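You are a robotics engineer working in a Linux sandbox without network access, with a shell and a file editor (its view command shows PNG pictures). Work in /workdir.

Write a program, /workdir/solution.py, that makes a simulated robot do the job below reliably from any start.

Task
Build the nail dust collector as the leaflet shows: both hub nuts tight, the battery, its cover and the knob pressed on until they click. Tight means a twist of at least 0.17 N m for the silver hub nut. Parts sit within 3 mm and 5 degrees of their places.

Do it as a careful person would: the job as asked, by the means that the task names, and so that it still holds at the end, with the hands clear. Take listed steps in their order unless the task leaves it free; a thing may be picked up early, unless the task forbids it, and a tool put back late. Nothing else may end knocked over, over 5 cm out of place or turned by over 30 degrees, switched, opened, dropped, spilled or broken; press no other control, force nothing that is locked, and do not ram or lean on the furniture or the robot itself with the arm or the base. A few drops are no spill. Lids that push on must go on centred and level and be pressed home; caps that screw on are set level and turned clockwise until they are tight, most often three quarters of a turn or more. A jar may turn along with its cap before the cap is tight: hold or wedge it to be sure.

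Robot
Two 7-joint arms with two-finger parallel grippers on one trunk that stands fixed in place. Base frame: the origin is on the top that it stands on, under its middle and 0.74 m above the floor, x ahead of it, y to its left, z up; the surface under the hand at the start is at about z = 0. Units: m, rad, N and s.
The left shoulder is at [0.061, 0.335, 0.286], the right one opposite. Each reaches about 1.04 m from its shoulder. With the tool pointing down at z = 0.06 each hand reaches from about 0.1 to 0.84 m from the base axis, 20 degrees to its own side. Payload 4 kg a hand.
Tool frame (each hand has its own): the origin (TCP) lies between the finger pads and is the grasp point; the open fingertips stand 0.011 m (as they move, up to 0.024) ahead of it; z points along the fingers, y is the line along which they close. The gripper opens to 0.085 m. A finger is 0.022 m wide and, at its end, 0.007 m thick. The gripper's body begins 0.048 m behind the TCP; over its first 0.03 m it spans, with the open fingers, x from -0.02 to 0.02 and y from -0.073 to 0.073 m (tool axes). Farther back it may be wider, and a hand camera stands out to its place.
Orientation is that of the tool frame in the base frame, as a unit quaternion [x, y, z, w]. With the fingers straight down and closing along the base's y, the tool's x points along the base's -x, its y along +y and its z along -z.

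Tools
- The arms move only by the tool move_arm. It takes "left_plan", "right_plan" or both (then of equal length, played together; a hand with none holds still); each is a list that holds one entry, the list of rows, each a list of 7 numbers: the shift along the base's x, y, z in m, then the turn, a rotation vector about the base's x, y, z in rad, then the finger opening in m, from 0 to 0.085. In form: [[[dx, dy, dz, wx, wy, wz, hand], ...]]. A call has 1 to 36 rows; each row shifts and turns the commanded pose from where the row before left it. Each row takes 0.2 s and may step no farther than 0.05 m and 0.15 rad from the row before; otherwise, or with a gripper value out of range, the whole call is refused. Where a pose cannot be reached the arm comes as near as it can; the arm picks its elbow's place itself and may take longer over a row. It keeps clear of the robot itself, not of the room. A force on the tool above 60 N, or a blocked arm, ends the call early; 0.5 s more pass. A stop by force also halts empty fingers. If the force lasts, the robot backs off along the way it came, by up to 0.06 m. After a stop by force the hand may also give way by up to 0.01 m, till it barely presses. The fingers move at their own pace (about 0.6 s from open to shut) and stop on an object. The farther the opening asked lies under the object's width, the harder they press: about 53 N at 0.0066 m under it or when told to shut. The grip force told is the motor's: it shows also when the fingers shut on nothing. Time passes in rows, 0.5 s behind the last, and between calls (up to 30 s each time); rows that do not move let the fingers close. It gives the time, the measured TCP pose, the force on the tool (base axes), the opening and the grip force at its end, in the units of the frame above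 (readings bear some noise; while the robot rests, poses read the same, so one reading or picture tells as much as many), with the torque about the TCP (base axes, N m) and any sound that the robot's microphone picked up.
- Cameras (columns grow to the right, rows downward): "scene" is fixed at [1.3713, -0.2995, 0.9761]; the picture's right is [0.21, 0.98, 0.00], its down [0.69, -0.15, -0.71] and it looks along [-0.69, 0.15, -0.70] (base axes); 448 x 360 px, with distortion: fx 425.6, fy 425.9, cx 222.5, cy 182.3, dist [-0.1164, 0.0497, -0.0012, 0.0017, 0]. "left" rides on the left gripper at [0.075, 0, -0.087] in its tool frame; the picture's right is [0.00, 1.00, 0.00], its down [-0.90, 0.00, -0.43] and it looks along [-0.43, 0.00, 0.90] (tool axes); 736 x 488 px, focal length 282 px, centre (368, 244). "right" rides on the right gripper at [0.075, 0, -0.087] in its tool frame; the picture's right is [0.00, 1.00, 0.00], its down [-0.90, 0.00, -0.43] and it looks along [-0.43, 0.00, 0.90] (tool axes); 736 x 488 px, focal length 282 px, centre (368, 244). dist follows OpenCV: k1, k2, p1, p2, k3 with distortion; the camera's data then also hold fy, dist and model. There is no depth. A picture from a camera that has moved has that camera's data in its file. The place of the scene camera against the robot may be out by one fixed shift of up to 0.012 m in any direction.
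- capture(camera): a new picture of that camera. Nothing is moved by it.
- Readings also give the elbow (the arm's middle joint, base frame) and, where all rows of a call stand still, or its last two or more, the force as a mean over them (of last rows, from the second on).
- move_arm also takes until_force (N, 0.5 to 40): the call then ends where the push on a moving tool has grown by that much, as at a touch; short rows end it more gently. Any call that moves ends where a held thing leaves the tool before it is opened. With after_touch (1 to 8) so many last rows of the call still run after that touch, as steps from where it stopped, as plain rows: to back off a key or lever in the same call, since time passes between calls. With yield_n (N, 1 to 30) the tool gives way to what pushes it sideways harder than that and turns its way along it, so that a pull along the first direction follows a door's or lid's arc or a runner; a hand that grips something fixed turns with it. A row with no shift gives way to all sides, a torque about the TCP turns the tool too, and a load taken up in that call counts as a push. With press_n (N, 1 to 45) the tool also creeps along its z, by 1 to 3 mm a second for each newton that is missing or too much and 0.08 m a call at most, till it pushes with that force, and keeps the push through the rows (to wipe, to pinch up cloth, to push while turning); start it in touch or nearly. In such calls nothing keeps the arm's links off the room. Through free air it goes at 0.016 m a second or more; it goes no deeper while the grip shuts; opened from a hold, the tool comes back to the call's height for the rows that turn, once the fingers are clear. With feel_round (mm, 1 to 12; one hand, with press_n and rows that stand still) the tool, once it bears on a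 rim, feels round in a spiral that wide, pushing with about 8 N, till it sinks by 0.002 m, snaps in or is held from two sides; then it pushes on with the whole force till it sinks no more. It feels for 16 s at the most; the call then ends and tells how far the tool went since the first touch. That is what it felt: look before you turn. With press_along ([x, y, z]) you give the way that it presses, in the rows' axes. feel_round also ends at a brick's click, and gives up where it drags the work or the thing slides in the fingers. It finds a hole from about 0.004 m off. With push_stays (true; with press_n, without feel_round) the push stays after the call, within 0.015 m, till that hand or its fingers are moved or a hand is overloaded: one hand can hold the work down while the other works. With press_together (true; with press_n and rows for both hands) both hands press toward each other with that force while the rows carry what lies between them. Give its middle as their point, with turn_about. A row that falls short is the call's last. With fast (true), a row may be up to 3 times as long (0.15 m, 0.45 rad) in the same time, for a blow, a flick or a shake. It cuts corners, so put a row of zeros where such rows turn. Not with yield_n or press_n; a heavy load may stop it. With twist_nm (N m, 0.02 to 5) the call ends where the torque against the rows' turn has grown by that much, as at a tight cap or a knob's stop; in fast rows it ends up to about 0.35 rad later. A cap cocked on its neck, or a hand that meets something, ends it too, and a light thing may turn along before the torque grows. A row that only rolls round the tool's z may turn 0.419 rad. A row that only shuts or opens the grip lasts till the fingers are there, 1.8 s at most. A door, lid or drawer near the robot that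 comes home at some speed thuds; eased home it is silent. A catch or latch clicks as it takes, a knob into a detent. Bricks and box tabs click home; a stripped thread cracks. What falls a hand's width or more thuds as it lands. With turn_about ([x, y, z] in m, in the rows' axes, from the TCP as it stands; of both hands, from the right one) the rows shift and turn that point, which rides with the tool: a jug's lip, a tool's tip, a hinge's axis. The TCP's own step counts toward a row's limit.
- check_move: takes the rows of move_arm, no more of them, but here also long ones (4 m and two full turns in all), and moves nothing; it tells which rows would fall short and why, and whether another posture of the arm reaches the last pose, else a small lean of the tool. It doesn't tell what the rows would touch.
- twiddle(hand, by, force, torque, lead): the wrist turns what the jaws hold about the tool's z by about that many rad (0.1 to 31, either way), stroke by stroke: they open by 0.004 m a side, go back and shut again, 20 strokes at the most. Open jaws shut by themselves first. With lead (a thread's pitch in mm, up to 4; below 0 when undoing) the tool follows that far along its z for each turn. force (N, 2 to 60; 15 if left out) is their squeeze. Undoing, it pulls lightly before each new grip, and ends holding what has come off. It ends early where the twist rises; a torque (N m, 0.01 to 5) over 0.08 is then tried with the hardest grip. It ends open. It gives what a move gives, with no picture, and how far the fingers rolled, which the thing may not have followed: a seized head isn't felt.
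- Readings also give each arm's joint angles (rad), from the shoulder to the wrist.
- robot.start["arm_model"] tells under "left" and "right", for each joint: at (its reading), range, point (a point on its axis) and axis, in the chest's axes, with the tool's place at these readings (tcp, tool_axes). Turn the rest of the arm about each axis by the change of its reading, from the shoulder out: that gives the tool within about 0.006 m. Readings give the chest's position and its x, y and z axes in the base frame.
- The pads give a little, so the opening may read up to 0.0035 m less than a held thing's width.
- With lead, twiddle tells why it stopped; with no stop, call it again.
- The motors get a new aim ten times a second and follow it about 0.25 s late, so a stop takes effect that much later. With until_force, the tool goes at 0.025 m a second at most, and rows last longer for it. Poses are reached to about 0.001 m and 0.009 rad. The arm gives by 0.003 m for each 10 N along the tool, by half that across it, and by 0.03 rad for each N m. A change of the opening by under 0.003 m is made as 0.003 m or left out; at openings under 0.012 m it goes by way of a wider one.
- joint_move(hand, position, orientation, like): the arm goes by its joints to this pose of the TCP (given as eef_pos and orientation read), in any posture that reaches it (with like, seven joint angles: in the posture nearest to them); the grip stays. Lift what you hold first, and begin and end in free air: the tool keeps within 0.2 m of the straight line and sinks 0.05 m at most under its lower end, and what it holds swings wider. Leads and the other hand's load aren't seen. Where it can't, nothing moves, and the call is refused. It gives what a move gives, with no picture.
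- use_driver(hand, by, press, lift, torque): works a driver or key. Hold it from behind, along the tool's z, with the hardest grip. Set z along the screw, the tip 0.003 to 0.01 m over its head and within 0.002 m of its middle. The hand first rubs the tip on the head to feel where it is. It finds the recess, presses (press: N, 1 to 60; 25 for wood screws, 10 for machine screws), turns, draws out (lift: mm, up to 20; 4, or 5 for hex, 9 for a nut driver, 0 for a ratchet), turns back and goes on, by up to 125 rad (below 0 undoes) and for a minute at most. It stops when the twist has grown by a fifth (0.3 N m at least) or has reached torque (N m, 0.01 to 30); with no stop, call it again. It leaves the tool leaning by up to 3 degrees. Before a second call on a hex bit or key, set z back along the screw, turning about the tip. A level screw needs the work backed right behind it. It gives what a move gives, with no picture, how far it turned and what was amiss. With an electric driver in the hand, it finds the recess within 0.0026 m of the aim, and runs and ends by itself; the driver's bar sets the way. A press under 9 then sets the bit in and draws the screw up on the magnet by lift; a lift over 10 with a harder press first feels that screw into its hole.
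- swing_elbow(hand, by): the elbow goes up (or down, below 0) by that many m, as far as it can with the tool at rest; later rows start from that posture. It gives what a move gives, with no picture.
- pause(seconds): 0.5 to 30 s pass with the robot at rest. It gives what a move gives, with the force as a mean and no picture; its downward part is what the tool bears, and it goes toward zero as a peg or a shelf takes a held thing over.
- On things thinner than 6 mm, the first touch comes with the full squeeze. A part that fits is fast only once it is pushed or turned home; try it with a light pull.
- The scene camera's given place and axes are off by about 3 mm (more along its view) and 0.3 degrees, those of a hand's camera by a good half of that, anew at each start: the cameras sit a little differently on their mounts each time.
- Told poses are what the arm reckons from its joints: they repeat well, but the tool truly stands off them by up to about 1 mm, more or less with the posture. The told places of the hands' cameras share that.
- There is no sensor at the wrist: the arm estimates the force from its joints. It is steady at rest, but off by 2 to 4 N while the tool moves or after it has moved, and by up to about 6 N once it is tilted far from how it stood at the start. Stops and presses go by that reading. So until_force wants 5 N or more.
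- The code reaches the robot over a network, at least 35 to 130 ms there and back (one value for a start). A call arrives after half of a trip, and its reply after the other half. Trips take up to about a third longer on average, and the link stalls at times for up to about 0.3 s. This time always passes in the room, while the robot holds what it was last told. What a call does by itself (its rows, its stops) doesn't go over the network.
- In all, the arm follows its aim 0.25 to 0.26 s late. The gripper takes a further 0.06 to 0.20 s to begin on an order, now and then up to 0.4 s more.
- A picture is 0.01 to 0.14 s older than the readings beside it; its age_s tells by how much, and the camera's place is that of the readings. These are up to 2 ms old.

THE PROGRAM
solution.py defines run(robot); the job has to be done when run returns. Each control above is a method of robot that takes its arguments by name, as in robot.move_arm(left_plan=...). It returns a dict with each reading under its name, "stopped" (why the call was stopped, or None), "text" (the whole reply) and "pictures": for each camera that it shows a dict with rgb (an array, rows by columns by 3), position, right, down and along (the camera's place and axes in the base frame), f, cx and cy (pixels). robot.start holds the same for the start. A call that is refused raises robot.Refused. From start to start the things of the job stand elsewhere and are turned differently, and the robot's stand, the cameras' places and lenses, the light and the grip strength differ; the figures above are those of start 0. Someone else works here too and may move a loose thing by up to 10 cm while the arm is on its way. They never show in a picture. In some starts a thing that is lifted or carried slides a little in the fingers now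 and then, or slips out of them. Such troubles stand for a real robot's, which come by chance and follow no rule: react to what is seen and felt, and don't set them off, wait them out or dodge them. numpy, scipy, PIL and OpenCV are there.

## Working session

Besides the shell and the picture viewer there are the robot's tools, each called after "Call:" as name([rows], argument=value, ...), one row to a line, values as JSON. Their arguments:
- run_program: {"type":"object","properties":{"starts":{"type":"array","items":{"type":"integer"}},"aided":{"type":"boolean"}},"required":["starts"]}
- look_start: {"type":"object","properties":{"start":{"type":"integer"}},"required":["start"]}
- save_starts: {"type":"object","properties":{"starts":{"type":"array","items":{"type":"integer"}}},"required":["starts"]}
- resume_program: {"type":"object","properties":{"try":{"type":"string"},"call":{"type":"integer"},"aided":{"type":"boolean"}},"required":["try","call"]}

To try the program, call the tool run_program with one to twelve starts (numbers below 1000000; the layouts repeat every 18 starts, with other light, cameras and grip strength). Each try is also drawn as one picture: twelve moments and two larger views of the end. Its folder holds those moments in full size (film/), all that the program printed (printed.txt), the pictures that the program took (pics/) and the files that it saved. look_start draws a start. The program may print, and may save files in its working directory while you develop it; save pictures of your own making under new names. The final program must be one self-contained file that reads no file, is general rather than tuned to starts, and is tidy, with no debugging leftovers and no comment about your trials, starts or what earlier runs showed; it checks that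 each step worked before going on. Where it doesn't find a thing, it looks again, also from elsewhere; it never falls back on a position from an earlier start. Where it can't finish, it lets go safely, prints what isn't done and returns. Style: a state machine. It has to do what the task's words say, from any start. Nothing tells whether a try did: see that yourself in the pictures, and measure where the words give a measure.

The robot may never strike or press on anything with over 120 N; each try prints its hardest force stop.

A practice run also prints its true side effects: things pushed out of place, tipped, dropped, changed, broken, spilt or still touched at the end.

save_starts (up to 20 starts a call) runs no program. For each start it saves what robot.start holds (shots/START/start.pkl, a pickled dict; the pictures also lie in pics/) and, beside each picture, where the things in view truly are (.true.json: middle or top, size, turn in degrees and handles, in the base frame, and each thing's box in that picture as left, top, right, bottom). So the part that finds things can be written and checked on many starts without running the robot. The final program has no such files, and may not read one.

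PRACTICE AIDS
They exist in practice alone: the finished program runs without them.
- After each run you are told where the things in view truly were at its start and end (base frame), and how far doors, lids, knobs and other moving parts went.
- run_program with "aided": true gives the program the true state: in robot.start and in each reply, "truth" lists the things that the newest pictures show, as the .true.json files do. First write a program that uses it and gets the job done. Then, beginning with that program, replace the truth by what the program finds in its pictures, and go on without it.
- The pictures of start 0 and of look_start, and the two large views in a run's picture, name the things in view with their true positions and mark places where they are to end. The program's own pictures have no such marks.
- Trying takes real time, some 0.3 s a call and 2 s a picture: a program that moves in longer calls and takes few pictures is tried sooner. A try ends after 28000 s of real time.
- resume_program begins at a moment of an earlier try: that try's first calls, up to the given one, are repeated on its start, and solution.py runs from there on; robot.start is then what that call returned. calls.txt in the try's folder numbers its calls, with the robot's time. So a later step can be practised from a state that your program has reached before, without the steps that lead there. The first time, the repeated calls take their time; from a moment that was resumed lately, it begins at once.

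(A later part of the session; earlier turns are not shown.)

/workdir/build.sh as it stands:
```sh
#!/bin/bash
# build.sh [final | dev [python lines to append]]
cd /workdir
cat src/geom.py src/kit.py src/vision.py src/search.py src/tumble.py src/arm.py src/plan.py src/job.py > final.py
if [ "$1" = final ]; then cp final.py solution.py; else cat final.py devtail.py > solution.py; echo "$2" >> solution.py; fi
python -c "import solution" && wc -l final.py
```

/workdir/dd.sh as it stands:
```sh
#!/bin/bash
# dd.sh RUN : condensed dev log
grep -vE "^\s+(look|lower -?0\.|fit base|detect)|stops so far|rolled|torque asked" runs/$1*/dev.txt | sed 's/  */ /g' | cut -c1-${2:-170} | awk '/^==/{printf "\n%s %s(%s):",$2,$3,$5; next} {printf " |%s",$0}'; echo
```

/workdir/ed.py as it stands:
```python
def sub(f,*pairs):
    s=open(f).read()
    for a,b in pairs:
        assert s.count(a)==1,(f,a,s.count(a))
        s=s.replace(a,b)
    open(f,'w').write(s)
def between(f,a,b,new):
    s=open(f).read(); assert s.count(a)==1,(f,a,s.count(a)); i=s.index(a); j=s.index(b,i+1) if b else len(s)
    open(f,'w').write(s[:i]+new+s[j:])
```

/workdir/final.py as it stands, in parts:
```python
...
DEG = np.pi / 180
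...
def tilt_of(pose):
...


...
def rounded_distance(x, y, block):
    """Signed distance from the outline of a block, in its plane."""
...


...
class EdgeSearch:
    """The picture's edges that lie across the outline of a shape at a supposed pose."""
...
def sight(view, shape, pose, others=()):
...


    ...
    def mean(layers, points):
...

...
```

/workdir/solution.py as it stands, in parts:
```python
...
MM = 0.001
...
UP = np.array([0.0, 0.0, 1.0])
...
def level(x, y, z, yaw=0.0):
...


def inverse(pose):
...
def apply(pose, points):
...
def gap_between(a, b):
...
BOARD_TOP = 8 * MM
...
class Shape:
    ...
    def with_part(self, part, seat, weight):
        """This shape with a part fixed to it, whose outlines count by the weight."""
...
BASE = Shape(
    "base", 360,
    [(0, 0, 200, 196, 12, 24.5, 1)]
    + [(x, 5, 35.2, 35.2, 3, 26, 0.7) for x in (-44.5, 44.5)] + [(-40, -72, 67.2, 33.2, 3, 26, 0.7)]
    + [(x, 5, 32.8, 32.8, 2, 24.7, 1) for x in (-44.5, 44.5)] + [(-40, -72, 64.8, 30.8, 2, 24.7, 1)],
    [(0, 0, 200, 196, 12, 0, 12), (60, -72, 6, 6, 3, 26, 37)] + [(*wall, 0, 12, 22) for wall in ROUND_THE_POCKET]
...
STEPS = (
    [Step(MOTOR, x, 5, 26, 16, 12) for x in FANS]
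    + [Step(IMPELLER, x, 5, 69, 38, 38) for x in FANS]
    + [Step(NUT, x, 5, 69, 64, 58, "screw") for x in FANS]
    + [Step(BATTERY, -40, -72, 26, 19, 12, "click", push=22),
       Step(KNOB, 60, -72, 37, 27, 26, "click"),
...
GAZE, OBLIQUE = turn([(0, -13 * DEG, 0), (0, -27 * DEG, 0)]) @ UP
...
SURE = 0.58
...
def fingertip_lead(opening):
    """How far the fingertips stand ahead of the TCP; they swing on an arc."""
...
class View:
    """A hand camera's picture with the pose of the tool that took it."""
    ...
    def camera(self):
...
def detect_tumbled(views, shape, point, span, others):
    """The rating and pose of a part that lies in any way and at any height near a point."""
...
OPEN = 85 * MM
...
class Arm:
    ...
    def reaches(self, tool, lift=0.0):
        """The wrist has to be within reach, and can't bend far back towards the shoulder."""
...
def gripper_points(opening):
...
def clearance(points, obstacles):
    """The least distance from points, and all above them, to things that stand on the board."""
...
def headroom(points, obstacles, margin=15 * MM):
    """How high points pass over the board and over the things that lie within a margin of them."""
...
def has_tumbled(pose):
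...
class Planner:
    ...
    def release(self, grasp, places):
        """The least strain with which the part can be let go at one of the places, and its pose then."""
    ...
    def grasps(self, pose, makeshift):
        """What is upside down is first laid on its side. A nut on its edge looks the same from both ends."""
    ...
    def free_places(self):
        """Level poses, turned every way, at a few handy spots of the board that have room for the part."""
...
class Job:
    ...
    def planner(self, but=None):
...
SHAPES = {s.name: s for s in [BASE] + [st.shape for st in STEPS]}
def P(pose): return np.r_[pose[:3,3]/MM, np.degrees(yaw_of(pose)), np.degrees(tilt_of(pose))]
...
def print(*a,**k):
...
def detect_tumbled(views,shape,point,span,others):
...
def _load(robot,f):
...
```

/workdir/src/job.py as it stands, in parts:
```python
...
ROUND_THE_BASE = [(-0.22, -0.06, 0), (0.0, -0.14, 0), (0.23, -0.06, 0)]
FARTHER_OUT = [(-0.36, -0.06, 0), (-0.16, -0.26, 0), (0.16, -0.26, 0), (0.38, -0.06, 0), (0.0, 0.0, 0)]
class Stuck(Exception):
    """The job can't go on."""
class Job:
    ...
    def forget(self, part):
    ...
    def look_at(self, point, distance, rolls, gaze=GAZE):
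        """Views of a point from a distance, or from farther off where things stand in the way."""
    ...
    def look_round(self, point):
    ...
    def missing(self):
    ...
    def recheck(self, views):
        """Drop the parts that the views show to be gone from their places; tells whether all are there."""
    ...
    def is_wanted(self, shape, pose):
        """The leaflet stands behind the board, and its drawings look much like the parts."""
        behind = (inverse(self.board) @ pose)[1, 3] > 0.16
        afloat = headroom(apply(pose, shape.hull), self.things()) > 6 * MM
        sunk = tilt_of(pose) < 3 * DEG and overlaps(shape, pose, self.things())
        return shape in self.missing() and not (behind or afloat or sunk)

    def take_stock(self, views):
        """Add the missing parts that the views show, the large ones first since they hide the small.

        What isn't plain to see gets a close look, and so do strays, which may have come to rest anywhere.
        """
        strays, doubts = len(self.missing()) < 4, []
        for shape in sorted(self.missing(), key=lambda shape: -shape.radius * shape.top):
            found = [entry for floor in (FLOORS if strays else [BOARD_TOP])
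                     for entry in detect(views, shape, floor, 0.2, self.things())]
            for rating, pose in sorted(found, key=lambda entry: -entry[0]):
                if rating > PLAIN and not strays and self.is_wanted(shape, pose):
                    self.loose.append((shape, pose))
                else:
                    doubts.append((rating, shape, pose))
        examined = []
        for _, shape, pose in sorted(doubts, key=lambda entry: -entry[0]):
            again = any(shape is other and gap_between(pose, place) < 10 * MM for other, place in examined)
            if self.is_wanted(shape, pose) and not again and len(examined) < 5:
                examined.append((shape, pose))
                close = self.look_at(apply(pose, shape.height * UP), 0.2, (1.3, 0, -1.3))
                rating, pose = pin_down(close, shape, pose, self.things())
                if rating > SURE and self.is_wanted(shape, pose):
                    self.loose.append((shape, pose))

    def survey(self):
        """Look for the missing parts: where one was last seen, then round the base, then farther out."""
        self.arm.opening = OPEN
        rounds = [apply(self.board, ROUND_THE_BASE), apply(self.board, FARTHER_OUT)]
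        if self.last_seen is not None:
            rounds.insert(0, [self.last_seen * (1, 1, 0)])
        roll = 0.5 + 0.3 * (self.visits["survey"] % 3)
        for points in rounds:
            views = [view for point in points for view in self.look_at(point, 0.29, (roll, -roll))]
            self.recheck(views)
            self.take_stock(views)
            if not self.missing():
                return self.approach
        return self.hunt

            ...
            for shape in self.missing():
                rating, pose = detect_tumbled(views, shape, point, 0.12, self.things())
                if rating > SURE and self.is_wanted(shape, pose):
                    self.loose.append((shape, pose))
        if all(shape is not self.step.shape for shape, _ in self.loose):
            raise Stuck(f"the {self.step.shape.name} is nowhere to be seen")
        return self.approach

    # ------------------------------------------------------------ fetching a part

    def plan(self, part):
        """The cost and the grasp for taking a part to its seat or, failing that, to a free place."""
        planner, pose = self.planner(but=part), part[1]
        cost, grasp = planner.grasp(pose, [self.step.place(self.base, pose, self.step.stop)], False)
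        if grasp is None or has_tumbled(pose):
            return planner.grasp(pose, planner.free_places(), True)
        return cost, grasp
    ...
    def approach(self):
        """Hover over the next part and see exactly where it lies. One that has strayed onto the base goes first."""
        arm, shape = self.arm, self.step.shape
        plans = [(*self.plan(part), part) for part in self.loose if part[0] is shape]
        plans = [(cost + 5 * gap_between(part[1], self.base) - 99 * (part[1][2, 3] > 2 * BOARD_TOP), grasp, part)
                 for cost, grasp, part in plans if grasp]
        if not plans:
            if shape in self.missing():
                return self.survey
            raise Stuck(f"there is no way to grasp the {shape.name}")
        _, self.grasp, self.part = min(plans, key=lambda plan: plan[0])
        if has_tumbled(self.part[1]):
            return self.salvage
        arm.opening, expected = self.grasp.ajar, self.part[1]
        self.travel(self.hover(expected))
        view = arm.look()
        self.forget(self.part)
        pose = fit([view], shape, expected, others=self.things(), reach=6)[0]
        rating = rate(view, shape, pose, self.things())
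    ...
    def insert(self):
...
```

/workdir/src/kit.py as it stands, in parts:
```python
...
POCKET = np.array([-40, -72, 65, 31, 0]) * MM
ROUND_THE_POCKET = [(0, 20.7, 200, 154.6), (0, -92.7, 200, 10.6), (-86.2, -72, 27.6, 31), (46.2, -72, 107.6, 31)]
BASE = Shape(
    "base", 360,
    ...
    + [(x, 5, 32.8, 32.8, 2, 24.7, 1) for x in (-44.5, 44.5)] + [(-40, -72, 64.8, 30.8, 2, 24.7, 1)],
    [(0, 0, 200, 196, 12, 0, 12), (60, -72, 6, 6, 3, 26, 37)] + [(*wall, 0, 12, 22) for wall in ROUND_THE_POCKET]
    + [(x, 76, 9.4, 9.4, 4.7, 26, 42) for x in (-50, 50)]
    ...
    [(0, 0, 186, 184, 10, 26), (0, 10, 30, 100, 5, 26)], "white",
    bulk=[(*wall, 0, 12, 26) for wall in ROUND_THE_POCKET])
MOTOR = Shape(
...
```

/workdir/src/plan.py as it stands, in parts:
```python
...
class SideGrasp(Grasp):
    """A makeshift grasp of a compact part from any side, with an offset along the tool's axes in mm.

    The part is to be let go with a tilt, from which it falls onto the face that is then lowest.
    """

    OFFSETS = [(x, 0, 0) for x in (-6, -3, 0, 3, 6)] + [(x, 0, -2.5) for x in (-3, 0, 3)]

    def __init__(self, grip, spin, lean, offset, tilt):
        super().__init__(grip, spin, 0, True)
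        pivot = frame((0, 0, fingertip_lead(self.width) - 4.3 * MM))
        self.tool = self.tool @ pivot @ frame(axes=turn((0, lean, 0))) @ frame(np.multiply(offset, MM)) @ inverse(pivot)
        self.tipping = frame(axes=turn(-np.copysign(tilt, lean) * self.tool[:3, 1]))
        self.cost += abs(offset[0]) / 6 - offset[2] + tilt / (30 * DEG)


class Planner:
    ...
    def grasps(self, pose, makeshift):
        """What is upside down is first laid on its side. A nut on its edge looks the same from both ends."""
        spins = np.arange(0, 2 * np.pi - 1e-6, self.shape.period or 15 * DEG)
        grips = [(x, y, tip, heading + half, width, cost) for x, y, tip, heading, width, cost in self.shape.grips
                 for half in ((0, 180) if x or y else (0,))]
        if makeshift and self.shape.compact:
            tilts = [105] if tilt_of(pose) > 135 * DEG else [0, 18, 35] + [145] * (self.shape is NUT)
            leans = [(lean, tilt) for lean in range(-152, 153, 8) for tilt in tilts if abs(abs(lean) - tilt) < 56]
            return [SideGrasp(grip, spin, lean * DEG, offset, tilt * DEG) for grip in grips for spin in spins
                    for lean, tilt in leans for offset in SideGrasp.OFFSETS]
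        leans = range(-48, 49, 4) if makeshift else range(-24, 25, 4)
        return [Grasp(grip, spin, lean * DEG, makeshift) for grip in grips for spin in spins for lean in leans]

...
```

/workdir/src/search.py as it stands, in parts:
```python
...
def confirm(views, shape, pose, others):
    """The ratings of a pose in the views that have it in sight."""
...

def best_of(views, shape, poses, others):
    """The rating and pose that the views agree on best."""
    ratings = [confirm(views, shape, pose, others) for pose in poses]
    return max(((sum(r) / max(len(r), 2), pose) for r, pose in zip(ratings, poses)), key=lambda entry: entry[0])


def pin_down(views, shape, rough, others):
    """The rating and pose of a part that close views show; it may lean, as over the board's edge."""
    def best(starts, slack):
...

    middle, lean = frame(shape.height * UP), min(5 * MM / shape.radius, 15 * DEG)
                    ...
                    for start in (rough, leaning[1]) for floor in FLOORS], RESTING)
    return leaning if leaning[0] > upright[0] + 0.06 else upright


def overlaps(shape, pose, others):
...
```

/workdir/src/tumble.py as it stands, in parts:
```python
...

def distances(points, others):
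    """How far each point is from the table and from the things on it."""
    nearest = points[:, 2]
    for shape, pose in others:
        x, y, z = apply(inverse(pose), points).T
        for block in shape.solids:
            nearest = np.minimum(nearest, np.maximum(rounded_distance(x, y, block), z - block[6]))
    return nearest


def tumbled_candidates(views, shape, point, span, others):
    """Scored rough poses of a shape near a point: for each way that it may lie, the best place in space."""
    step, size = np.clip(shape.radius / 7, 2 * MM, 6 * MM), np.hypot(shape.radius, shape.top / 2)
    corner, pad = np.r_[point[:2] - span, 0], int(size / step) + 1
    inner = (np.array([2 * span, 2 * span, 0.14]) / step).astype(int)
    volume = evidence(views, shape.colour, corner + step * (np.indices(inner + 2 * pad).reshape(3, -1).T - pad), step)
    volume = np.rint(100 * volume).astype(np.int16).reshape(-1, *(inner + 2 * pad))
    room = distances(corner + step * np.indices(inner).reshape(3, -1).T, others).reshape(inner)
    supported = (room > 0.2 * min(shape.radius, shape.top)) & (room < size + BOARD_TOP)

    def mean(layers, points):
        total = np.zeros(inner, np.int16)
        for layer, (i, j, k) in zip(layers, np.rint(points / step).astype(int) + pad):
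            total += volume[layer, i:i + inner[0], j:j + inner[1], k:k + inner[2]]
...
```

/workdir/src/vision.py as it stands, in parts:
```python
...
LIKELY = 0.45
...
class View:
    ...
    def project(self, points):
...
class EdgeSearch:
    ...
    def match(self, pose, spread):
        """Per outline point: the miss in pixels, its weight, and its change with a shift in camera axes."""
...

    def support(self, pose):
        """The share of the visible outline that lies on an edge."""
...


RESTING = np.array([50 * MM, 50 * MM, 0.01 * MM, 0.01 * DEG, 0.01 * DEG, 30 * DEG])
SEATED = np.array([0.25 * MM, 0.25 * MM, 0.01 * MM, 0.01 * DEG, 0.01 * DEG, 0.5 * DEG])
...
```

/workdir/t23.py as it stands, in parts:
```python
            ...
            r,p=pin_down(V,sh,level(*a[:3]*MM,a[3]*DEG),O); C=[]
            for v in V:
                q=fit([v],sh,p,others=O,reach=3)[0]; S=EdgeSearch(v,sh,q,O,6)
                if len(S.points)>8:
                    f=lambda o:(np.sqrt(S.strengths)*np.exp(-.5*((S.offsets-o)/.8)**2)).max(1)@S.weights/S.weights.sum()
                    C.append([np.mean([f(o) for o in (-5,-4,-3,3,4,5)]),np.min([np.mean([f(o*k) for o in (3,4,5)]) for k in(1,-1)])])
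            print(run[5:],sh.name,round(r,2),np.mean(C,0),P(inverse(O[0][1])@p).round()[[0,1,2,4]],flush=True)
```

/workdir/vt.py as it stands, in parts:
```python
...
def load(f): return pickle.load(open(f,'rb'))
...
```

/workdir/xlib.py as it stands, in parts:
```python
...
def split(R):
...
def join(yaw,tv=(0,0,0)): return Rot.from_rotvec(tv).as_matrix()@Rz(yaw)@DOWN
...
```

```bash
cd /workdir; python - <<'E'
from ed import *
between('src/job.py','    def survey(self):','    # ------------------------------------------------------------ fetching a part','''    def scan(self, points):
        roll = 0.5 + 0.3 * (self.visits["survey"] % 3)
        views = [view for point in points for view in self.look_at(point, 0.29, (roll, -roll))]
        self.recheck(views)
        self.take_stock(views)

    def hunt(self, points):
        """A part that stands nowhere may have tumbled, or have come to rest on top of something."""
        for point in points:
            views = self.look_round(point + 0.04 * UP) if self.missing() else []
            for shape in self.missing():
                rating, pose = detect_tumbled(views, shape, point, 0.12, self.things())
                if rating > SURE and self.is_wanted(shape, pose):
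                    self.loose.append((shape, pose))

    def survey(self):
        """Look for the missing parts: where one was last seen, then round the base, then farther out."""
        self.arm.opening = OPEN
        near, far = apply(self.board, ROUND_THE_BASE), apply(self.board, FARTHER_OUT)
        searches = [(self.scan, near), (self.scan, far), (self.hunt, [self.board[:3, 3], *near])]
        if self.last_seen is not None:
            searches[:0] = [(search, [self.last_seen * (1, 1, 0)]) for search in (self.scan, self.hunt)]
        for search, points in searches:
            search(points)
            if not self.missing():
                break
        return self.approach

''')
sub('src/job.py',('''        behind = (inverse(self.board) @ pose)[1, 3] > 0.16
''','''        behind = (inverse(self.board) @ pose)[1, 3] > 0.115 + 0.5 * shape.radius
'''),
('''        plans = [(*self.plan(part), part) for part in self.loose if part[0] is shape]
        plans = [(cost + 5 * gap_between(part[1], self.base) - 99 * (part[1][2, 3] > 2 * BOARD_TOP), grasp, part)
                 for cost, grasp, part in plans if grasp]
        if not plans:
            if shape in self.missing():
                return self.survey
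            raise Stuck(f"there is no way to grasp the {shape.name}")
''','''        parts = [part for part in self.loose if part[0] is shape]
        plans = [(cost + 5 * gap_between(part[1], self.base) - 99 * (part[1][2, 3] > 2 * BOARD_TOP), grasp, part)
                 for part, (cost, grasp) in zip(parts, map(self.plan, parts)) if grasp]
        if not plans:
            if self.visits["survey"] > 2:
                raise Stuck(f"no {shape.name} is to be seen where it can be grasped")
            for part in parts:
                self.forget(part)
            return self.survey
'''))
E
./build.sh dev
cat > t26.py <<'E'
# false ratings of the hunt: shapes that are not there
import sys,glob,time,pickle,numpy as np
sys.path.insert(0,'.'); import solution as S
from solution import *
import builtins; print=builtins.print; S.print=lambda *a,**k:None
from multiprocessing import Pool
def view(d):
    v=View.__new__(View); v.__dict__.update(d['view']); v.image=v.image.astype(np.float32); return v
def job(a):
    run,name=a
    D=[pickle.load(open(f,'rb')) for f in sorted(glob.glob(run+'/v*.pkl'))]
    D=[d for d in D if d['state']=='hunt'][:5]
    if not D: return None
    V=[view(d) for d in D]; d=D[-1]; asm=BASE
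    for st in STEPS[:d['done']]: asm=asm.with_part(st.shape,st.seat,st.weight)
    things=[(asm,d['base'])]+[(SHAPES[n],p) for n,p in d['loose']]
    v=V[2]; pt=v.camera[:3,3]+0.22*v.tool[:3,:3]@OBLIQUE
    sh=SHAPES[name]; r,p=detect_tumbled(V,sh,pt,.12,things)
    return run,name,STEPS[d['done']].shape.name,round(r,2),P(inverse(d['base'])@p),round(headroom(apply(p,sh.hull),things)/MM),[n for n,q in d['loose'] if n==name and np.linalg.norm(q[:3,3]-p[:3,3])<.015]
with Pool(6) as pool:
    for r in pool.imap(job,[(run,n) for run in sorted(glob.glob('runs/02[1-4]*')) for n in ('motor','impeller','hub nut','battery','knob','battery cover','filter')]):
        if r: print(*r)
E
nproc; time python t26.py
```

```text
1583 final.py
2
runs/021_start28 motor motor 0.66 [152.47 -26.51  16.59 -66.07  90.69] -12 []
runs/021_start28 impeller motor 0.41 [ 170.24  -73.59   12.32 -135.16   12.78] -5 ['impeller']
runs/021_start28 hub nut motor 0.62 [ 248.27   35.07   17.13 -146.29   92.48] -7 []
runs/021_start28 battery motor 0.0 [140.48 122.6    3.91  11.88  77.67] -22 []
runs/021_start28 knob motor 0.56 [ 146.85  -20.34   29.58 -137.81   73.44] 7 []
runs/021_start28 battery cover motor 0.24 [190.36  44.25   1.06 -89.14   9.79] -28 []
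runs/021_start28 filter motor 0.27 [236.33  46.81  13.83   3.01  20.82] -25 []
runs/022_start26 motor motor 0.79 [  58.28 -105.6    16.24  -72.68   53.79] -20 []
runs/022_start26 impeller motor 0.69 [ 166.27  -77.54    4.47 -134.75    2.06] -6 ['impeller']
runs/022_start26 hub nut motor 0.49 [ -20.    -60.39   27.3  -147.72   90.15] -11 []
runs/022_start26 battery motor 0.39 [ -47.27 -170.75   26.15   14.75   74.08] -27 []
runs/022_start26 knob motor 0.45 [  65.93 -115.31   25.09 -139.02   68.41] -1 []
runs/022_start26 battery cover motor 0.37 [  51.46 -191.46    7.56    0.92   30.53] -26 ['battery cover']
runs/022_start26 filter motor 0.14 [147.27 -52.01  45.85  14.75  40.57] -13 []
runs/023_start30 motor hub nut 0.64 [-75.47 -71.85  -4.59 -89.94  38.56] -41 []
runs/023_start30 impeller hub nut 0.39 [ -40.89   -2.94   52.87 -134.64   14.97] -3 []
runs/023_start30 hub nut hub nut 0.81 [ -37.63  -64.48   24.07 -143.7    90.7 ] -14 []
runs/023_start30 battery hub nut 0.41 [ -43.67 -203.75   29.61   -0.14   68.01] -9 []
runs/023_start30 knob hub nut 0.57 [ -42.87  -67.25   19.28 -133.57   94.33] -19 []
runs/023_start30 battery cover hub nut 0.61 [-41.51 -74.81   8.89  -0.34  19.44] -24 []
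runs/023_start30 filter hub nut 0.06 [ 64.82  24.32  42.66 -52.53  33.74] -29 []
real	1m13.854s
user	2m21.279s
sys	0m3.286s
```

```bash
cd /workdir; python - <<'E'
from ed import *
sub('src/kit.py',('''ROUND_THE_POCKET = [(0, 20.7, 200, 154.6), (0, -92.7, 200, 10.6), (-86.2, -72, 27.6, 31), (46.2, -72, 107.6, 31)]
''','''ROUND_THE_POCKETS = [(0, 59.7, 200, 76.6), (-80.5, 5, 39, 33), (0, 5, 56, 33), (80.5, 5, 39, 33), (0, -34, 200, 45),
                     (-86.2, -72, 27.6, 31), (46.2, -72, 107.6, 31), (0, -92.7, 200, 10.6)]
'''),('[(*wall, 0, 12, 22) for wall in ROUND_THE_POCKET]','[(*wall, 0, 12, 22) for wall in ROUND_THE_POCKETS]'),
('[(*wall, 0, 12, 26) for wall in ROUND_THE_POCKET]','[(*wall, 0, 12, 26) for wall in ROUND_THE_POCKETS]'))
between('src/tumble.py','def distances','def tumbled_candidates','')
between('src/search.py','def best_of','def pin_down','''def distances(points, others):
    """How far each point is from the table and from the things on it."""
    nearest = points[:, 2]
    for shape, pose in others:
        x, y, z = apply(inverse(pose), points).T
        for block in shape.solids:
            nearest = np.minimum(nearest, np.maximum(rounded_distance(x, y, block), z - block[6]))
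    return nearest


def can_rest(shape, pose, others):
    """A part neither floats nor sinks into anything."""
    points = apply(pose, shape.hull)
    return headroom(points, others) < 6 * MM and distances(points, others).min() > -4 * MM


def best_of(views, shape, poses, others):
    """The rating and pose that the views agree on best."""
    ratings = [confirm(views, shape, pose, others) if can_rest(shape, pose, others) else [] for pose in poses]
    return max(((sum(r) / max(len(r), 2), pose) for r, pose in zip(ratings, poses)), key=lambda entry: entry[0])


''')
sub('src/job.py',('''        afloat = headroom(apply(pose, shape.hull), self.things()) > 6 * MM
        sunk = tilt_of(pose) < 3 * DEG and overlaps(shape, pose, self.things())
        return shape in self.missing() and not (behind or afloat or sunk)
''','''        known = tilt_of(pose) < 3 * DEG and overlaps(shape, pose, self.things())
        return shape in self.missing() and can_rest(shape, pose, self.things()) and not (behind or known)
'''))
E
./build.sh dev; sed -i 's|round(headroom(apply(p,sh.hull),things)/MM)|round(distances(apply(p,sh.hull),things).min()/MM,1)|; s/Pool(6)/Pool(2)/' t26.py; python t26.py
```

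```text
1589 final.py
runs/021_start28 motor motor 0.66 [152.47 -26.51  16.59 -66.07  90.69] -2.2 []
runs/021_start28 impeller motor 0.36 [ 170.16  -77.22   13.27 -136.37   21.26] -2.8 ['impeller']
runs/021_start28 hub nut motor 0.61 [ 187.42   47.39   24.06 -138.79   90.92] -0.1 []
runs/021_start28 battery motor 0.0 [236.51  42.92  -0.9  -90.33  91.12] -8.5 []
runs/021_start28 knob motor 0.53 [ 186.87   62.51   22.57 -144.85   86.75] -1.1 []
runs/021_start28 battery cover motor 0.23 [134.14 153.55   4.43 -14.02  32.9 ] -3.1 []
runs/021_start28 filter motor 0.23 [166.59  44.74  12.88  -5.31  25.64] -3.0 ['filter']
runs/022_start26 motor motor 0.79 [  58.28 -105.6    16.24  -72.68   53.79] 0.5 []
runs/022_start26 impeller motor 0.69 [ 166.27  -77.54    4.47 -134.75    2.06] -3.3 ['impeller']
runs/022_start26 hub nut motor 0.49 [ -20.    -60.39   27.3  -147.72   90.15] 0.3 []
runs/022_start26 battery motor 0.25 [ -27.16 -210.17   34.48   14.76   90.06] -3.6 []
runs/022_start26 knob motor 0.5 [  49.59   -2.11   21.73 -138.32   70.72] -0.6 []
runs/022_start26 battery cover motor 0.0 [  59.57 -191.77    0.27   -0.17    0.44] -1.0 ['battery cover']
runs/022_start26 filter motor 0.14 [147.27 -52.01  45.85  14.75  40.57] -0.8 []
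runs/023_start30 motor hub nut 0.0 [-59.38 -80.5   -3.29 -89.07  17.29] -21.1 []
runs/023_start30 impeller hub nut 0.39 [ -40.89   -2.94   52.87 -134.64   14.97] -3.4 []
runs/023_start30 hub nut hub nut 0.81 [ -37.63  -64.48   24.07 -143.7    90.7 ] -0.1 []
runs/023_start30 battery hub nut 0.24 [ -57.32 -148.42   37.44 -124.63   81.19] 1.1 []
runs/023_start30 knob hub nut 0.55 [ -37.38  -73.17   18.2  -134.63   60.04] -3.2 []
runs/023_start30 battery cover hub nut 0.54 [-63.36 -79.25  12.48  -0.24   0.28] -3.7 []
runs/023_start30 filter hub nut 0.03 [ 34.12  28.33 102.97 -89.53  43.83] 4.7 []
```

```bash
cd /workdir; python - <<'E'
from ed import *
sub('t26.py',("    return run,name,","""    cl=[]
    for v in V:
        s=EdgeSearch(v,sh,p,things,6)
        if len(s.points)<8 or sight(v,sh,p,things)<.6: continue
        cl.append(np.mean([(np.sqrt(s.strengths)*np.exp(-.5*((s.offsets-b)/.8)**2)).max(1)@s.weights for b in (-5,-4,-3,3,4,5)])/s.weights.sum())
    c=np.mean(cl) if cl else 0
    return 'clutter',round(c,2),round((r-c)/(1-c),2),run,name,"""),("('motor','impeller','hub nut','battery','knob','battery cover','filter')","('motor','hub nut','knob','battery cover')"))
E
python t26.py | cut -c1-120
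```

```text
clutter 0.26 0.54 runs/021_start28 motor motor 0.66 [152.47 -26.51  16.59 -66.07  90.69] -2.2 []
clutter 0.45 0.29 runs/021_start28 hub nut motor 0.61 [ 187.42   47.39   24.06 -138.79   90.92] -0.1 []
clutter 0.43 0.17 runs/021_start28 knob motor 0.53 [ 186.87   62.51   22.57 -144.85   86.75] -1.1 []
clutter 0.36 -0.19 runs/021_start28 battery cover motor 0.23 [134.14 153.55   4.43 -14.02  32.9 ] -3.1 []
clutter 0.25 0.72 runs/022_start26 motor motor 0.79 [  58.28 -105.6    16.24  -72.68   53.79] 0.5 []
clutter 0.27 0.31 runs/022_start26 hub nut motor 0.49 [ -20.    -60.39   27.3  -147.72   90.15] 0.3 []
clutter 0.26 0.33 runs/022_start26 knob motor 0.5 [  49.59   -2.11   21.73 -138.32   70.72] -0.6 []
clutter 0 0.0 runs/022_start26 battery cover motor 0.0 [  59.57 -191.77    0.27   -0.17    0.44] -1.0 ['battery cover']
clutter 0.31 -0.44 runs/023_start30 motor hub nut 0.0 [-59.38 -80.5   -3.29 -89.07  17.29] -21.1 []
clutter 0.38 0.69 runs/023_start30 hub nut hub nut 0.81 [ -37.63  -64.48   24.07 -143.7    90.7 ] -0.1 []
clutter 0.38 0.27 runs/023_start30 knob hub nut 0.55 [ -37.38  -73.17   18.2  -134.63   60.04] -3.2 []
clutter 0.28 0.35 runs/023_start30 battery cover hub nut 0.54 [-63.36 -79.25  12.48  -0.24   0.28] -3.7 []
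```

```bash
cd /workdir; python - <<'E'
from ed import *
between('src/vision.py','    def support(self, pose):','RESTING =','''    def support(self, pose, beside=0.0):
        """How much of the visible outline lies on an edge, or a number of pixels beside one."""
        pixels, _ = self.view.project(apply(pose, self.points))
        misses = self.offsets - beside - ((pixels - self.pixels) * self.normals).sum(1)[:, None]
        return (np.sqrt(self.strengths) * np.exp(-0.5 * (misses / 0.8) ** 2)).max(1) @ self.weights


''')
between('src/search.py','def best_of','def pin_down','''def clutter(views, shape, pose, others):
    """The share of an outline that would lie on some edge by mere chance, as among pleats or print."""
    searches = [EdgeSearch(view, shape, pose, others, 6) for view in views]
    chances = [search.support(pose, beside) for search in searches if len(search.points)
               for beside in (-5, -4, -3, 3, 4, 5)]
    return sum(chances) / (6 * sum(search.weights.sum() for search in searches) + 1e-6)


def best_of(views, shape, poses, others):
    """Of some poses, the one that the views agree on best, with its rating beyond chance."""
    def merit(pose):
        ratings = confirm(views, shape, pose, others) if can_rest(shape, pose, others) else []
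        chance = clutter(views, shape, pose, others)
        return (sum(ratings) / max(len(ratings), 2) - chance) / (1 - chance)

    return max(((merit(pose), pose) for pose in poses), key=lambda entry: entry[0])


''')
sub('src/search.py',('upright[0] + 0.06','upright[0] + 0.08'))
sub('src/job.py',('''pin_down(close, shape, pose, self.things())
                if rating > SURE''','''pin_down(close, shape, pose, self.things())
                if rating > LIKELY'''),('''0.12, self.things())
                if rating > SURE''','''0.12, self.things())
                if rating > LIKELY'''))
E
./build.sh dev
cat > t27.py <<'E'
# recompute logged pins
import sys,glob,time,pickle,re,numpy as np
sys.path.insert(0,'.'); import solution as S
from solution import *
import builtins; print=builtins.print; S.print=lambda *a,**k:None
from multiprocessing import Pool
def view(d):
    v=View.__new__(View); v.__dict__.update(d['view']); v.image=v.image.astype(np.float32); return v
jobs=[]
for run in sorted(sum((glob.glob(a) for a in sys.argv[2:]),[])):
    looks=[]
    for l in open(run+'/dev.txt'):
        m=re.match(r'\s+look (\d+)',l)
        if m: looks.append(int(m[1]))
        m=re.match(r'\s+pin ([a-z ]+) (\d) ([\d.]+) \[(.*?)\] \[(.*?)\]',l)
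        if m and int(m[2]) and float(m[3])>float(sys.argv[1]): jobs.append((run,m[1],looks[-int(m[2]):],float(m[3]),np.array(m[4].split(),float)))
def job(a):
    run,name,looks,old,r=a
    D=[pickle.load(open(f'{run}/v{n:04d}.pkl','rb')) for n in looks]
    V=[view(d) for d in D]; d=D[-1]; asm=BASE
    for st in STEPS[:d['done']]: asm=asm.with_part(st.shape,st.seat,st.weight)
    things=[(asm,d['base'])]+[(SHAPES[n],p) for n,p in d['loose']]
    sh=SHAPES[name]; new,p=pin_down(V,sh,level(*r[:3]*MM,r[3]*DEG),things)
    return f'{run[5:]} {name} {old} {new:.2f} {P(inverse(d["base"])@p).round().astype(int).tolist()}'
with Pool(2) as pool:
    R=pool.map(job,jobs)
print(len(R)); R.sort(key=lambda s:float(s.split(' [')[0].split()[-1])); print('\n'.join(R[:48]))
E
time python t27.py 0.42 'runs/01[89]*' 'runs/02*'
```

```text
1601 final.py
76
022_start26 motor 0.53 -0.09 [156, 38, 26, -90, 0]
023_start30 hub nut 0.44 -0.06 [-76, 150, -8, -135, 0]
023_start30 hub nut 0.47 0.04 [-51, -69, 26, -135, 0]
022_start26 motor 0.43 0.09 [156, 13, 11, -90, 10]
023_start30 hub nut 0.46 0.11 [-82, 150, -8, -133, 0]
021_start28 motor 0.44 0.15 [150, -20, 5, -68, 10]
023_start30 hub nut 0.54 0.23 [-76, 151, 7, -136, 27]
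019_start60 hub nut 0.45 0.24 [-37, -73, 26, 178, 0]
023_start30 hub nut 0.56 0.29 [24, 162, 7, -135, 31]
018_start45 motor 0.43 0.30 [54, 167, -4, -90, 20]
019_start60 hub nut 0.51 0.30 [-259, -222, -8, -180, 0]
019_start60 hub nut 0.52 0.34 [-259, -221, -8, 180, 0]
022_start26 knob 0.67 0.55 [67, -143, 0, -135, 0]
018_start46 motor 0.6 0.56 [265, -177, 0, -99, 0]
018_start45 motor 0.58 0.57 [184, -178, 0, -84, 0]
018_start45 motor 0.58 0.57 [264, -178, 0, -100, 0]
018_start45 motor 0.58 0.57 [184, -178, 0, -84, 0]
018_start45 motor 0.59 0.57 [184, -178, 0, -83, 0]
019_start54 motor 0.66 0.57 [137, -140, 0, -89, 0]
019_start54 motor 0.65 0.57 [137, -139, 0, -88, 0]
019_start54 motor 0.66 0.58 [136, -139, 0, -89, 0]
019_start54 motor 0.65 0.58 [137, -140, 0, -89, 0]
018_start41 motor 0.61 0.59 [166, -186, 0, -97, 0]
018_start42 motor 0.62 0.59 [43, -132, 0, -134, 0]
019_start54 motor 0.68 0.59 [136, -139, 0, -89, 0]
018_start45 motor 0.62 0.60 [184, -178, 0, -84, 0]
019_start54 motor 0.67 0.60 [265, -176, 0, -98, 0]
019_start53 battery cover 0.67 0.61 [60, -192, 0, -180, 0]
019_start56 battery cover 0.67 0.61 [60, -192, 0, 180, 0]
018_start42 motor 0.63 0.62 [43, -131, 0, -134, 0]
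019_start55 motor 0.73 0.62 [44, 4, 19, 0, 6]
019_start60 motor 0.71 0.62 [38, -130, 0, -130, 0]
018_start46 motor 0.65 0.63 [130, -202, 0, -82, 0]
018_start51 motor 0.62 0.63 [184, -177, 0, -85, 0]
018_start51 motor 0.62 0.63 [322, -178, 0, -134, 0]
018_start41 motor 0.64 0.64 [184, -177, 0, -84, 0]
019_start55 motor 0.75 0.64 [45, 4, 19, 0, 9]
018_start41 motor 0.64 0.65 [264, -178, 0, -99, 0]
018_start46 battery 0.7 0.65 [-58, -187, 0, 1, 0]
019_start54 battery cover 0.7 0.65 [60, -192, 0, 0, 0]
018_start43 motor 0.65 0.66 [251, -165, 0, -98, 0]
018_start45 battery cover 0.71 0.66 [59, -192, 0, 0, 0]
019_start54 battery cover 0.71 0.66 [61, -191, 0, 0, 0]
019_start55 motor 0.76 0.66 [45, 4, 20, 0, 10]
019_start59 motor 0.72 0.66 [265, -177, 0, -99, 0]
018_start41 battery cover 0.73 0.67 [59, -192, 0, 0, 0]
018_start46 battery cover 0.74 0.67 [60, -192, 0, 0, 0]
018_start51 battery cover 0.73 0.68 [60, -192, 0, 0, 0]
real	1m15.293s
user	2m22.294s
sys	0m0.096s
```

```bash
cd /workdir; ./build.sh dev "RESUME='/workdir/runs/016_start*/s[0-9]*.pkl'"
```

```text
1601 final.py
```

Call:
resume_program(try="016_start30", call=211, aided=true)

```text
start 30: the program ran to its end; ended at 680 s after 99 calls; force stops 0; side effects: none; picture: runs/025_start30/film.png
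truly, at the start (base frame, m): dust collector base middle [0.498, -0.12, 0.029], turned 135.0 degrees; fan motor middle [0.493, 0.136, 0.037], turned 141.0 degrees; fan impeller middle [0.433, 0.055, 0.018], turned 135.0 degrees; pleated dust filter middle [0.348, -0.03, 0.021], turned 135.0 degrees; fan motor middle [0.436, 0.193, 0.037], turned 126.0 degrees; fan impeller middle [0.327, 0.154, 0.018], turned 19.0 degrees; pleated dust filter middle [0.271, 0.047, 0.021], turned 135.0 degrees; fan shroud middle [0.621, -0.314, 0.046], turned 135.0 degrees; steel grille middle [0.772, -0.16, 0.018], turned 135.0 degrees; wrist rest middle [0.698, -0.234, 0.048], turned 135.0 degrees; silver hub nut middle [0.645, -0.072, 0.014], turned 135.0 degrees; silver hub nut middle [0.602, -0.03, 0.014], turned 135.0 degrees; orange battery pack middle [0.673, -0.023, 0.02], turned 135.0 degrees; battery cover middle [0.592, 0.058, 0.015], turned 135.0 degrees; speed knob middle [0.548, 0.022, 0.016], turned 135.0 degrees; dust collector leaflet middle [0.28, -0.25, 0.133], turned 142.0 degrees
truly, at the end (base frame, m): dust collector base middle [0.498, -0.12, 0.029], turned 135.0 degrees; fan motor middle [0.526, -0.155, 0.049], turned 136.0 degrees; fan impeller middle [0.526, -0.155, 0.056], turned 135.0 degrees; pleated dust filter middle [0.348, -0.029, 0.021], turned 135.0 degrees; fan motor middle [0.464, -0.092, 0.049], turned 135.0 degrees; fan impeller middle [0.464, -0.091, 0.056], turned 19.0 degrees; pleated dust filter middle [0.271, 0.047, 0.021], turned 135.0 degrees; fan shroud middle [0.621, -0.314, 0.046], turned 135.0 degrees; steel grille middle [0.772, -0.16, 0.018], turned 135.0 degrees; wrist rest middle [0.698, -0.234, 0.048], turned 135.0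 degrees; silver hub nut middle [0.526, -0.155, 0.072], turned 119.0 degrees; silver hub nut middle [0.574, -0.096, 0.032], turned 139.0 degrees; orange battery pack middle [0.673, -0.023, 0.02], turned 135.0 degrees; battery cover middle [0.592, 0.058, 0.015], turned 135.0 degrees; speed knob middle [0.548, 0.022, 0.016], turned 135.0 degrees; dust collector board middle [0.542, -0.076, 0.004], turned 135.0 degrees
the hub nut slipped out
done 5 real 542
```

```bash
cd /workdir; ./dd.sh 025 150 | cut -c1-400; tail -2 runs/025_start30/calls.txt;  ./build.sh dev "RESUME='/workdir/runs/025_start*/s[0-9]*.pkl'"
```

```text
 |resumed /workdir/runs/016_start30/s0211.pkl 0.0007999999999999396
4 recover(211): |the hub nut slipped out
4 survey(212): | pin hub nut 3 0.0 [580.77 -94.62 34. 0. 0. ] [580.77 -94.62 8. 0. 0. ] | pin hub nut 3 0.0 [560.04 -84.38 34. 0. 0. ] [560.04 -84.38 8. 0. 0. ] | pin hub nut 3 0.13 [ 593.78 -106.78 34. -0. 0. ] [ 592.76 -104.45 35.91 1.73 16.96] | tumbled hub nut 5 0.67 [578.54 -92.24 32.33 1.57 90.66] middle [574.65 -96.81 32.27] 10 s
4 approach(260): | plan hub nut [578.54 -92.24 32.33 1.57 90.66] inf None 3 s | fit hub nut 0.9 [-0.18 -0.11 -0. 0. 0. ] | rate hub nut 0.9
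4 pick(264): | fit hub nut 0.86 [-0.53 0.11 -0. 0. 0. ] | fit hub nut 0.87 [ 0.09 -0.02 0.02 0. 0.4 ]
4 carry(269):
4 align(270): | held 0.81 slid [0.03 0.01 0.05] [ 0. 0.45 -0. ]
4 align(274): | held 0.91 slid [-0.01 -0.01 -0.05] [ 0. 0.26 -0. ]
4 insert(276):
4 inspect(283): | fit hub nut 0.83 [-0.24 0.04 0. -0. 0. ] | rate hub nut 0.83 | fit hub nut 0.64 [-1.12 -0.41 0. 0. 0. ] | rate hub nut 0.64
4 screw(286): | lower -1.3 [ 0.9 3.5 -1.4] [0.24 0.58]
4 screw(290):
4 screw(294):
4 screw(298):
4 tick_off(310): |step 5: hub nut fitted
5 approach(310):
309 679.2 s move_arm
310 680.2 s move_arm
1601 final.py
```

```bash
cd /workdir; cat > t25.py <<'E'
import sys,glob,time,pickle,numpy as np
sys.path.insert(0,'.'); import solution as S
from solution import *
class R: Refused=Exception; start=None
import builtins; print=builtins.print
S.print=print
S.Spy=lambda r,n=0:r
j,_=S._load(R(),sys.argv[1])
part=[p for p in j.loose if has_tumbled(p[1])][0]
pose=part[1]; pl=j.planner(but=part); arm=j.arm
res=[]; places=pl.free_places()
for g in pl.grasps(pose,True):
    tool=pose@g.tool; roll, slant, skew = abs(arm.roll(tool)), np.pi - tilt_of(tool), abs(tool[2, 1])
    if slant>56*DEG or skew>.35 or roll>2.2: continue
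    c=clearance(apply(tool, gripper_points(g.ajar)), pl.obstacles)/MM
    if c>0: res.append((roll,slant/DEG,skew,arm.reaches(tool,.07),c,180-tilt_of(g.tool)/DEG,tilt_of(g.tipping)/DEG,pl.release(g,places)[0]))
res=np.array(res); print(res[np.argsort(-res[:,4])[:24]])
E
python t25.py runs/025_start30/s0310.pkl
```

```text
[[  0.51  11.08   0.05   1.     1.3   80.    35.      inf]
 [  0.45   6.15   0.05   1.     1.28  96.   145.     4.07]
 [  0.48   4.05   0.05   1.     1.24  88.    35.      inf]
 [  0.42  13.68   0.05   1.     0.96 104.   145.      inf]
 [  0.45   6.15   0.05   1.     0.79  96.   145.     5.22]
 [  0.52  11.08   0.05   1.     0.72  80.    35.     3.09]
 [  0.45   6.15   0.05   1.     0.69  96.   145.      inf]
 [  0.48   4.05   0.05   1.     0.57  88.    35.      inf]
 [  0.42  13.68   0.05   1.     0.27 104.   145.     4.9 ]
 [  0.56  18.9    0.05   1.     0.27  72.    18.      inf]
 [  0.56  18.9    0.05   1.     0.27  72.    35.     2.49]
 [  0.43  13.68   0.05   1.     0.26 104.   145.      inf]
 [  0.42  13.68   0.05   1.     0.07 104.   145.     3.54]
 [  0.45   6.15   0.05   1.     0.07  96.   145.      inf]
 [  0.38  29.48   0.05   0.     0.01 120.   145.     1.57]]
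```

Call:
resume_program(try="025_start30", call=310, aided=true)

```text
start 30: the program ran to its end; ended at 942 s after 158 calls; force stops 0; side effects: none; picture: runs/026_start30/film.png
truly, at the start (base frame, m): dust collector base middle [0.498, -0.12, 0.029], turned 135.0 degrees; fan motor middle [0.493, 0.136, 0.037], turned 141.0 degrees; fan impeller middle [0.433, 0.055, 0.018], turned 135.0 degrees; pleated dust filter middle [0.348, -0.03, 0.021], turned 135.0 degrees; fan motor middle [0.436, 0.193, 0.037], turned 126.0 degrees; fan impeller middle [0.327, 0.154, 0.018], turned 19.0 degrees; pleated dust filter middle [0.271, 0.047, 0.021], turned 135.0 degrees; fan shroud middle [0.621, -0.314, 0.046], turned 135.0 degrees; steel grille middle [0.772, -0.16, 0.018], turned 135.0 degrees; wrist rest middle [0.698, -0.234, 0.048], turned 135.0 degrees; silver hub nut middle [0.645, -0.072, 0.014], turned 135.0 degrees; silver hub nut middle [0.602, -0.03, 0.014], turned 135.0 degrees; orange battery pack middle [0.673, -0.023, 0.02], turned 135.0 degrees; battery cover middle [0.592, 0.058, 0.015], turned 135.0 degrees; speed knob middle [0.548, 0.022, 0.016], turned 135.0 degrees; dust collector leaflet middle [0.28, -0.25, 0.133], turned 142.0 degrees
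truly, at the end (base frame, m): dust collector base middle [0.498, -0.12, 0.029], turned 135.0 degrees; fan impeller middle [0.526, -0.155, 0.056], turned 135.0 degrees; pleated dust filter middle [0.348, -0.029, 0.021], turned 135.0 degrees; fan motor middle [0.463, -0.092, 0.049], turned 135.0 degrees; fan impeller middle [0.463, -0.092, 0.056], turned 19.0 degrees; pleated dust filter middle [0.271, 0.047, 0.021], turned 135.0 degrees; fan shroud middle [0.621, -0.314, 0.046], turned 135.0 degrees; steel grille middle [0.772, -0.16, 0.018], turned 135.0 degrees; wrist rest middle [0.698, -0.234, 0.048], turned 135.0 degrees; silver hub nut middle [0.526, -0.155, 0.072], turned 119.0 degrees; silver hub nut middle [0.364, 0.058, 0.014], turned 82.0 degrees; orange battery pack middle [0.673, -0.023, 0.02], turned 135.0 degrees; battery cover middle [0.592, 0.058, 0.015], turned 135.0 degrees; speed knob middle [0.548, 0.022, 0.016], turned 135.0 degrees; dust collector leaflet middle [0.28, -0.25, 0.133], turned 142.0 degrees; scrap tray middle [0.17, 0.134, 0.012], turned 135.0 degrees
stopped: no hub nut is to be seen where it can be grasped
not done: hub nut, battery, knob, battery cover, shroud, filter, filter, grille, wrist rest
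done 5 real 306
```

```bash
cd /workdir; ./dd.sh 026 130 | cut -c1-520
```

```text
 |resumed /workdir/runs/025_start30/s0310.pkl 0.0007999999999999258
5 approach(310): | plan hub nut [578.54 -92.24 32.33 1.57 90.66] 35.7 ('slant', 6, 'lean', 96, 'tip', 145) 3 s
5 salvage(310): | fit hub nut 0.77 [ 0.24 0.1 -0.23 -0. 0.58] | plan hub nut [578.77 -92.14 32.57 1.51 91.24] 35.8 ('slant', 6, 'lean', 96, 'tip', 145) 3 s | lower -1.0 [-0.3 3. -1. ] [-1.09 -0.39]
5 set_down(330): | lower 1.4 [-0.1 1.9 5.2] [-0.93 1.46]
5 survey(335): | pin hub nut 3 0.81 [410.91 1.87 8. -0. 0. ] [410.83 1.89 8. 0.29 0. ]
5 approach(356): | fit hub nut 0.83 [-0.3 -0.01 -0. 0. 0. ] | rate hub nut 0.83
5 pick(361): | fit hub nut 0.71 [-0.08 0.3 -0. 0. 0. ] | fit hub nut 0.72 [ 0. -0. -0.12 -0. 0.46]
5 carry(367):
5 align(368): | held 0.73 slid [-0.07 0.03 0.1 ] [-0. 0.42 -0. ]
5 insert(370): | lower -5.8 [-1.2 2.6 -0.8] [-0.2 -0.5]
5 approach(377): | plan hub nut [364.44 57.43 20. 155.96 180. ] inf None 1 s
5 survey(377): | pin hub nut 3 0.81 [364.94 57.24 8. -0. 0. ] [365.02 57.17 8. -0. 0. ]
5 approach(398): | fit hub nut 0.84 [-0.36 -0.01 0. -0. 0. ] | rate hub nut 0.84
5 pick(403): | fit hub nut 0.68 [ 0.21 -0.16 -0. 0. 0. ] | fit hub nut 0.69 [ 0.02 0.01 -0.11 -0. 0.55]
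5 carry(408):
5 align(409): | held 0.7 slid [-0.09 -0.02 0.13] [-0. 0.47 -0. ]
5 insert(411): | lower -5.9 [-0.3 2.3 -1.1] [ 0.4 -0.2]
5 approach(421): | plan hub nut [364.44 57.43 20. 155.96 180. ] inf None 1 s
5 survey(421): | pin hub nut 3 0.8 [364.4 57.81 8. -0. 0. ] [364.44 57.75 8. -0. 0. ]
5 approach(442): | fit hub nut 0.85 [-0.05 -0.08 0. -0. 0. ] | rate hub nut 0.85
5 pick(447): | fit hub nut 0.68 [-0.47 0.33 -0. 0. 0. ] | fit hub nut 0.7 [ 0.02 0.02 -0.14 0. 0.64]
5 carry(453):
5 align(454): | held 0.72 slid [-0.09 0.02 0.15] [-0. 0.44 0. ]
5 insert(456): | lower -6.0 [-1.1 2. -0.7] [ 0.4 -0.5]
5 approach(466): | plan hub nut [364.44 57.43 20. 155.96 180. ] inf None 1 s |stopped: no hub nut is to be seen where it can be grasped |not done: hub nut, battery, knob, battery cover, shroud, filter, filter, grille, wrist rest
```

```bash
cd /workdir; python - <<'E'
from ed import *
sub('src/plan.py',('''    OFFSETS = [(x, 0, 0) for x in (-6, -3, 0, 3, 6)] + [(x, 0, -2.5) for x in (-3, 0, 3)]
''','''    OFFSETS = [(x, 0, z) for x in (-6, -3, 0, 3, 6) for z in (0, -2.5, -5)]
'''),('range(-152, 153, 8)','range(-160, 161, 8)'))
E
./build.sh dev "RESUME='/workdir/runs/026_start*/s[0-9]*.pkl'"
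cat > t25.py <<'E'
import sys,glob,time,pickle,numpy as np
sys.path.insert(0,'.'); import solution as S
from solution import *
class R: Refused=Exception; start=None
import builtins; print=builtins.print
S.print=print
S.Spy=lambda r,n=0:r
j,_=S._load(R(),sys.argv[1])
for part in j.loose:
    if has_tumbled(part[1]):
        c,g=j.plan(part); print(g and inverse(g.tool)[:3,:3]@UP, g and apply(inverse(g.tool),part[0].middle)/MM, fingertip_lead(.024))
E
ls runs/026_start30/s*.pkl | tr '\n' ' '; python t25.py runs/026_start30/s0466.pkl
```

```text
1601 final.py
runs/026_start30/s0310.pkl runs/026_start30/s0330.pkl runs/026_start30/s0335.pkl runs/026_start30/s0356.pkl runs/026_start30/s0361.pkl runs/026_start30/s0367.pkl runs/026_start30/s0368.pkl runs/026_start30/s0370.pkl runs/026_start30/s0377.pkl runs/026_start30/s0398.pkl runs/026_start30/s0403.pkl runs/026_start30/s0408.pkl runs/026_start30/s0409.pkl runs/026_start30/s0411.pkl runs/026_start30/s0421.pkl runs/026_start30/s0442.pkl runs/026_start30/s0447.pkl runs/026_start30/s0453.pkl runs/026_start30/s0454.pkl runs/026_start30/s0456.pkl runs/026_start30/s0466.pkl     plan hub nut [364.44  57.43  20.   155.96 180.  ] 33.3 ('slant', 28, 'lean', 152, 'tip', 105) 4 s
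[-0.47  0.    0.88] [-0.    0.   24.39] 0.023685549835312965
```

Call:
resume_program(try="026_start30", call=377, aided=true)

```text
start 30: the program ran to its end; ended at 1397 s after 254 calls; force stops 0; side effects: none; picture: runs/027_start30/film.png
truly, at the start (base frame, m): dust collector base middle [0.498, -0.12, 0.029], turned 135.0 degrees; fan motor middle [0.493, 0.136, 0.037], turned 141.0 degrees; fan impeller middle [0.433, 0.055, 0.018], turned 135.0 degrees; pleated dust filter middle [0.348, -0.03, 0.021], turned 135.0 degrees; fan motor middle [0.436, 0.193, 0.037], turned 126.0 degrees; fan impeller middle [0.327, 0.154, 0.018], turned 19.0 degrees; pleated dust filter middle [0.271, 0.047, 0.021], turned 135.0 degrees; fan shroud middle [0.621, -0.314, 0.046], turned 135.0 degrees; steel grille middle [0.772, -0.16, 0.018], turned 135.0 degrees; wrist rest middle [0.698, -0.234, 0.048], turned 135.0 degrees; silver hub nut middle [0.645, -0.072, 0.014], turned 135.0 degrees; silver hub nut middle [0.602, -0.03, 0.014], turned 135.0 degrees; orange battery pack middle [0.673, -0.023, 0.02], turned 135.0 degrees; battery cover middle [0.592, 0.058, 0.015], turned 135.0 degrees; speed knob middle [0.548, 0.022, 0.016], turned 135.0 degrees; dust collector leaflet middle [0.28, -0.25, 0.133], turned 142.0 degrees
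truly, at the end (base frame, m): dust collector base middle [0.498, -0.12, 0.029], turned 135.0 degrees; fan motor middle [0.526, -0.155, 0.049], turned 136.0 degrees; fan impeller middle [0.526, -0.155, 0.056], turned 135.0 degrees; pleated dust filter middle [0.348, -0.029, 0.021], turned 135.0 degrees; fan motor middle [0.463, -0.092, 0.049], turned 135.0 degrees; fan impeller middle [0.463, -0.092, 0.056], turned 19.0 degrees; pleated dust filter middle [0.271, 0.047, 0.021], turned 135.0 degrees; fan shroud middle [0.621, -0.314, 0.046], turned 135.0 degrees; steel grille middle [0.772, -0.16, 0.018], turned 135.0 degrees; wrist rest middle [0.698, -0.234, 0.048], turned 135.0 degrees; silver hub nut middle [0.526, -0.155, 0.072], turned 119.0 degrees; silver hub nut middle [0.463, -0.092, 0.072], turned -158.0 degrees; orange battery pack middle [0.673, -0.023, 0.02], turned 135.0 degrees; battery cover middle [0.592, 0.058, 0.015], turned 135.0 degrees; speed knob middle [0.547, 0.024, 0.016], turned 135.0 degrees; dust collector board middle [0.542, -0.076, 0.004], turned 135.0 degrees
done 6 real 788
```

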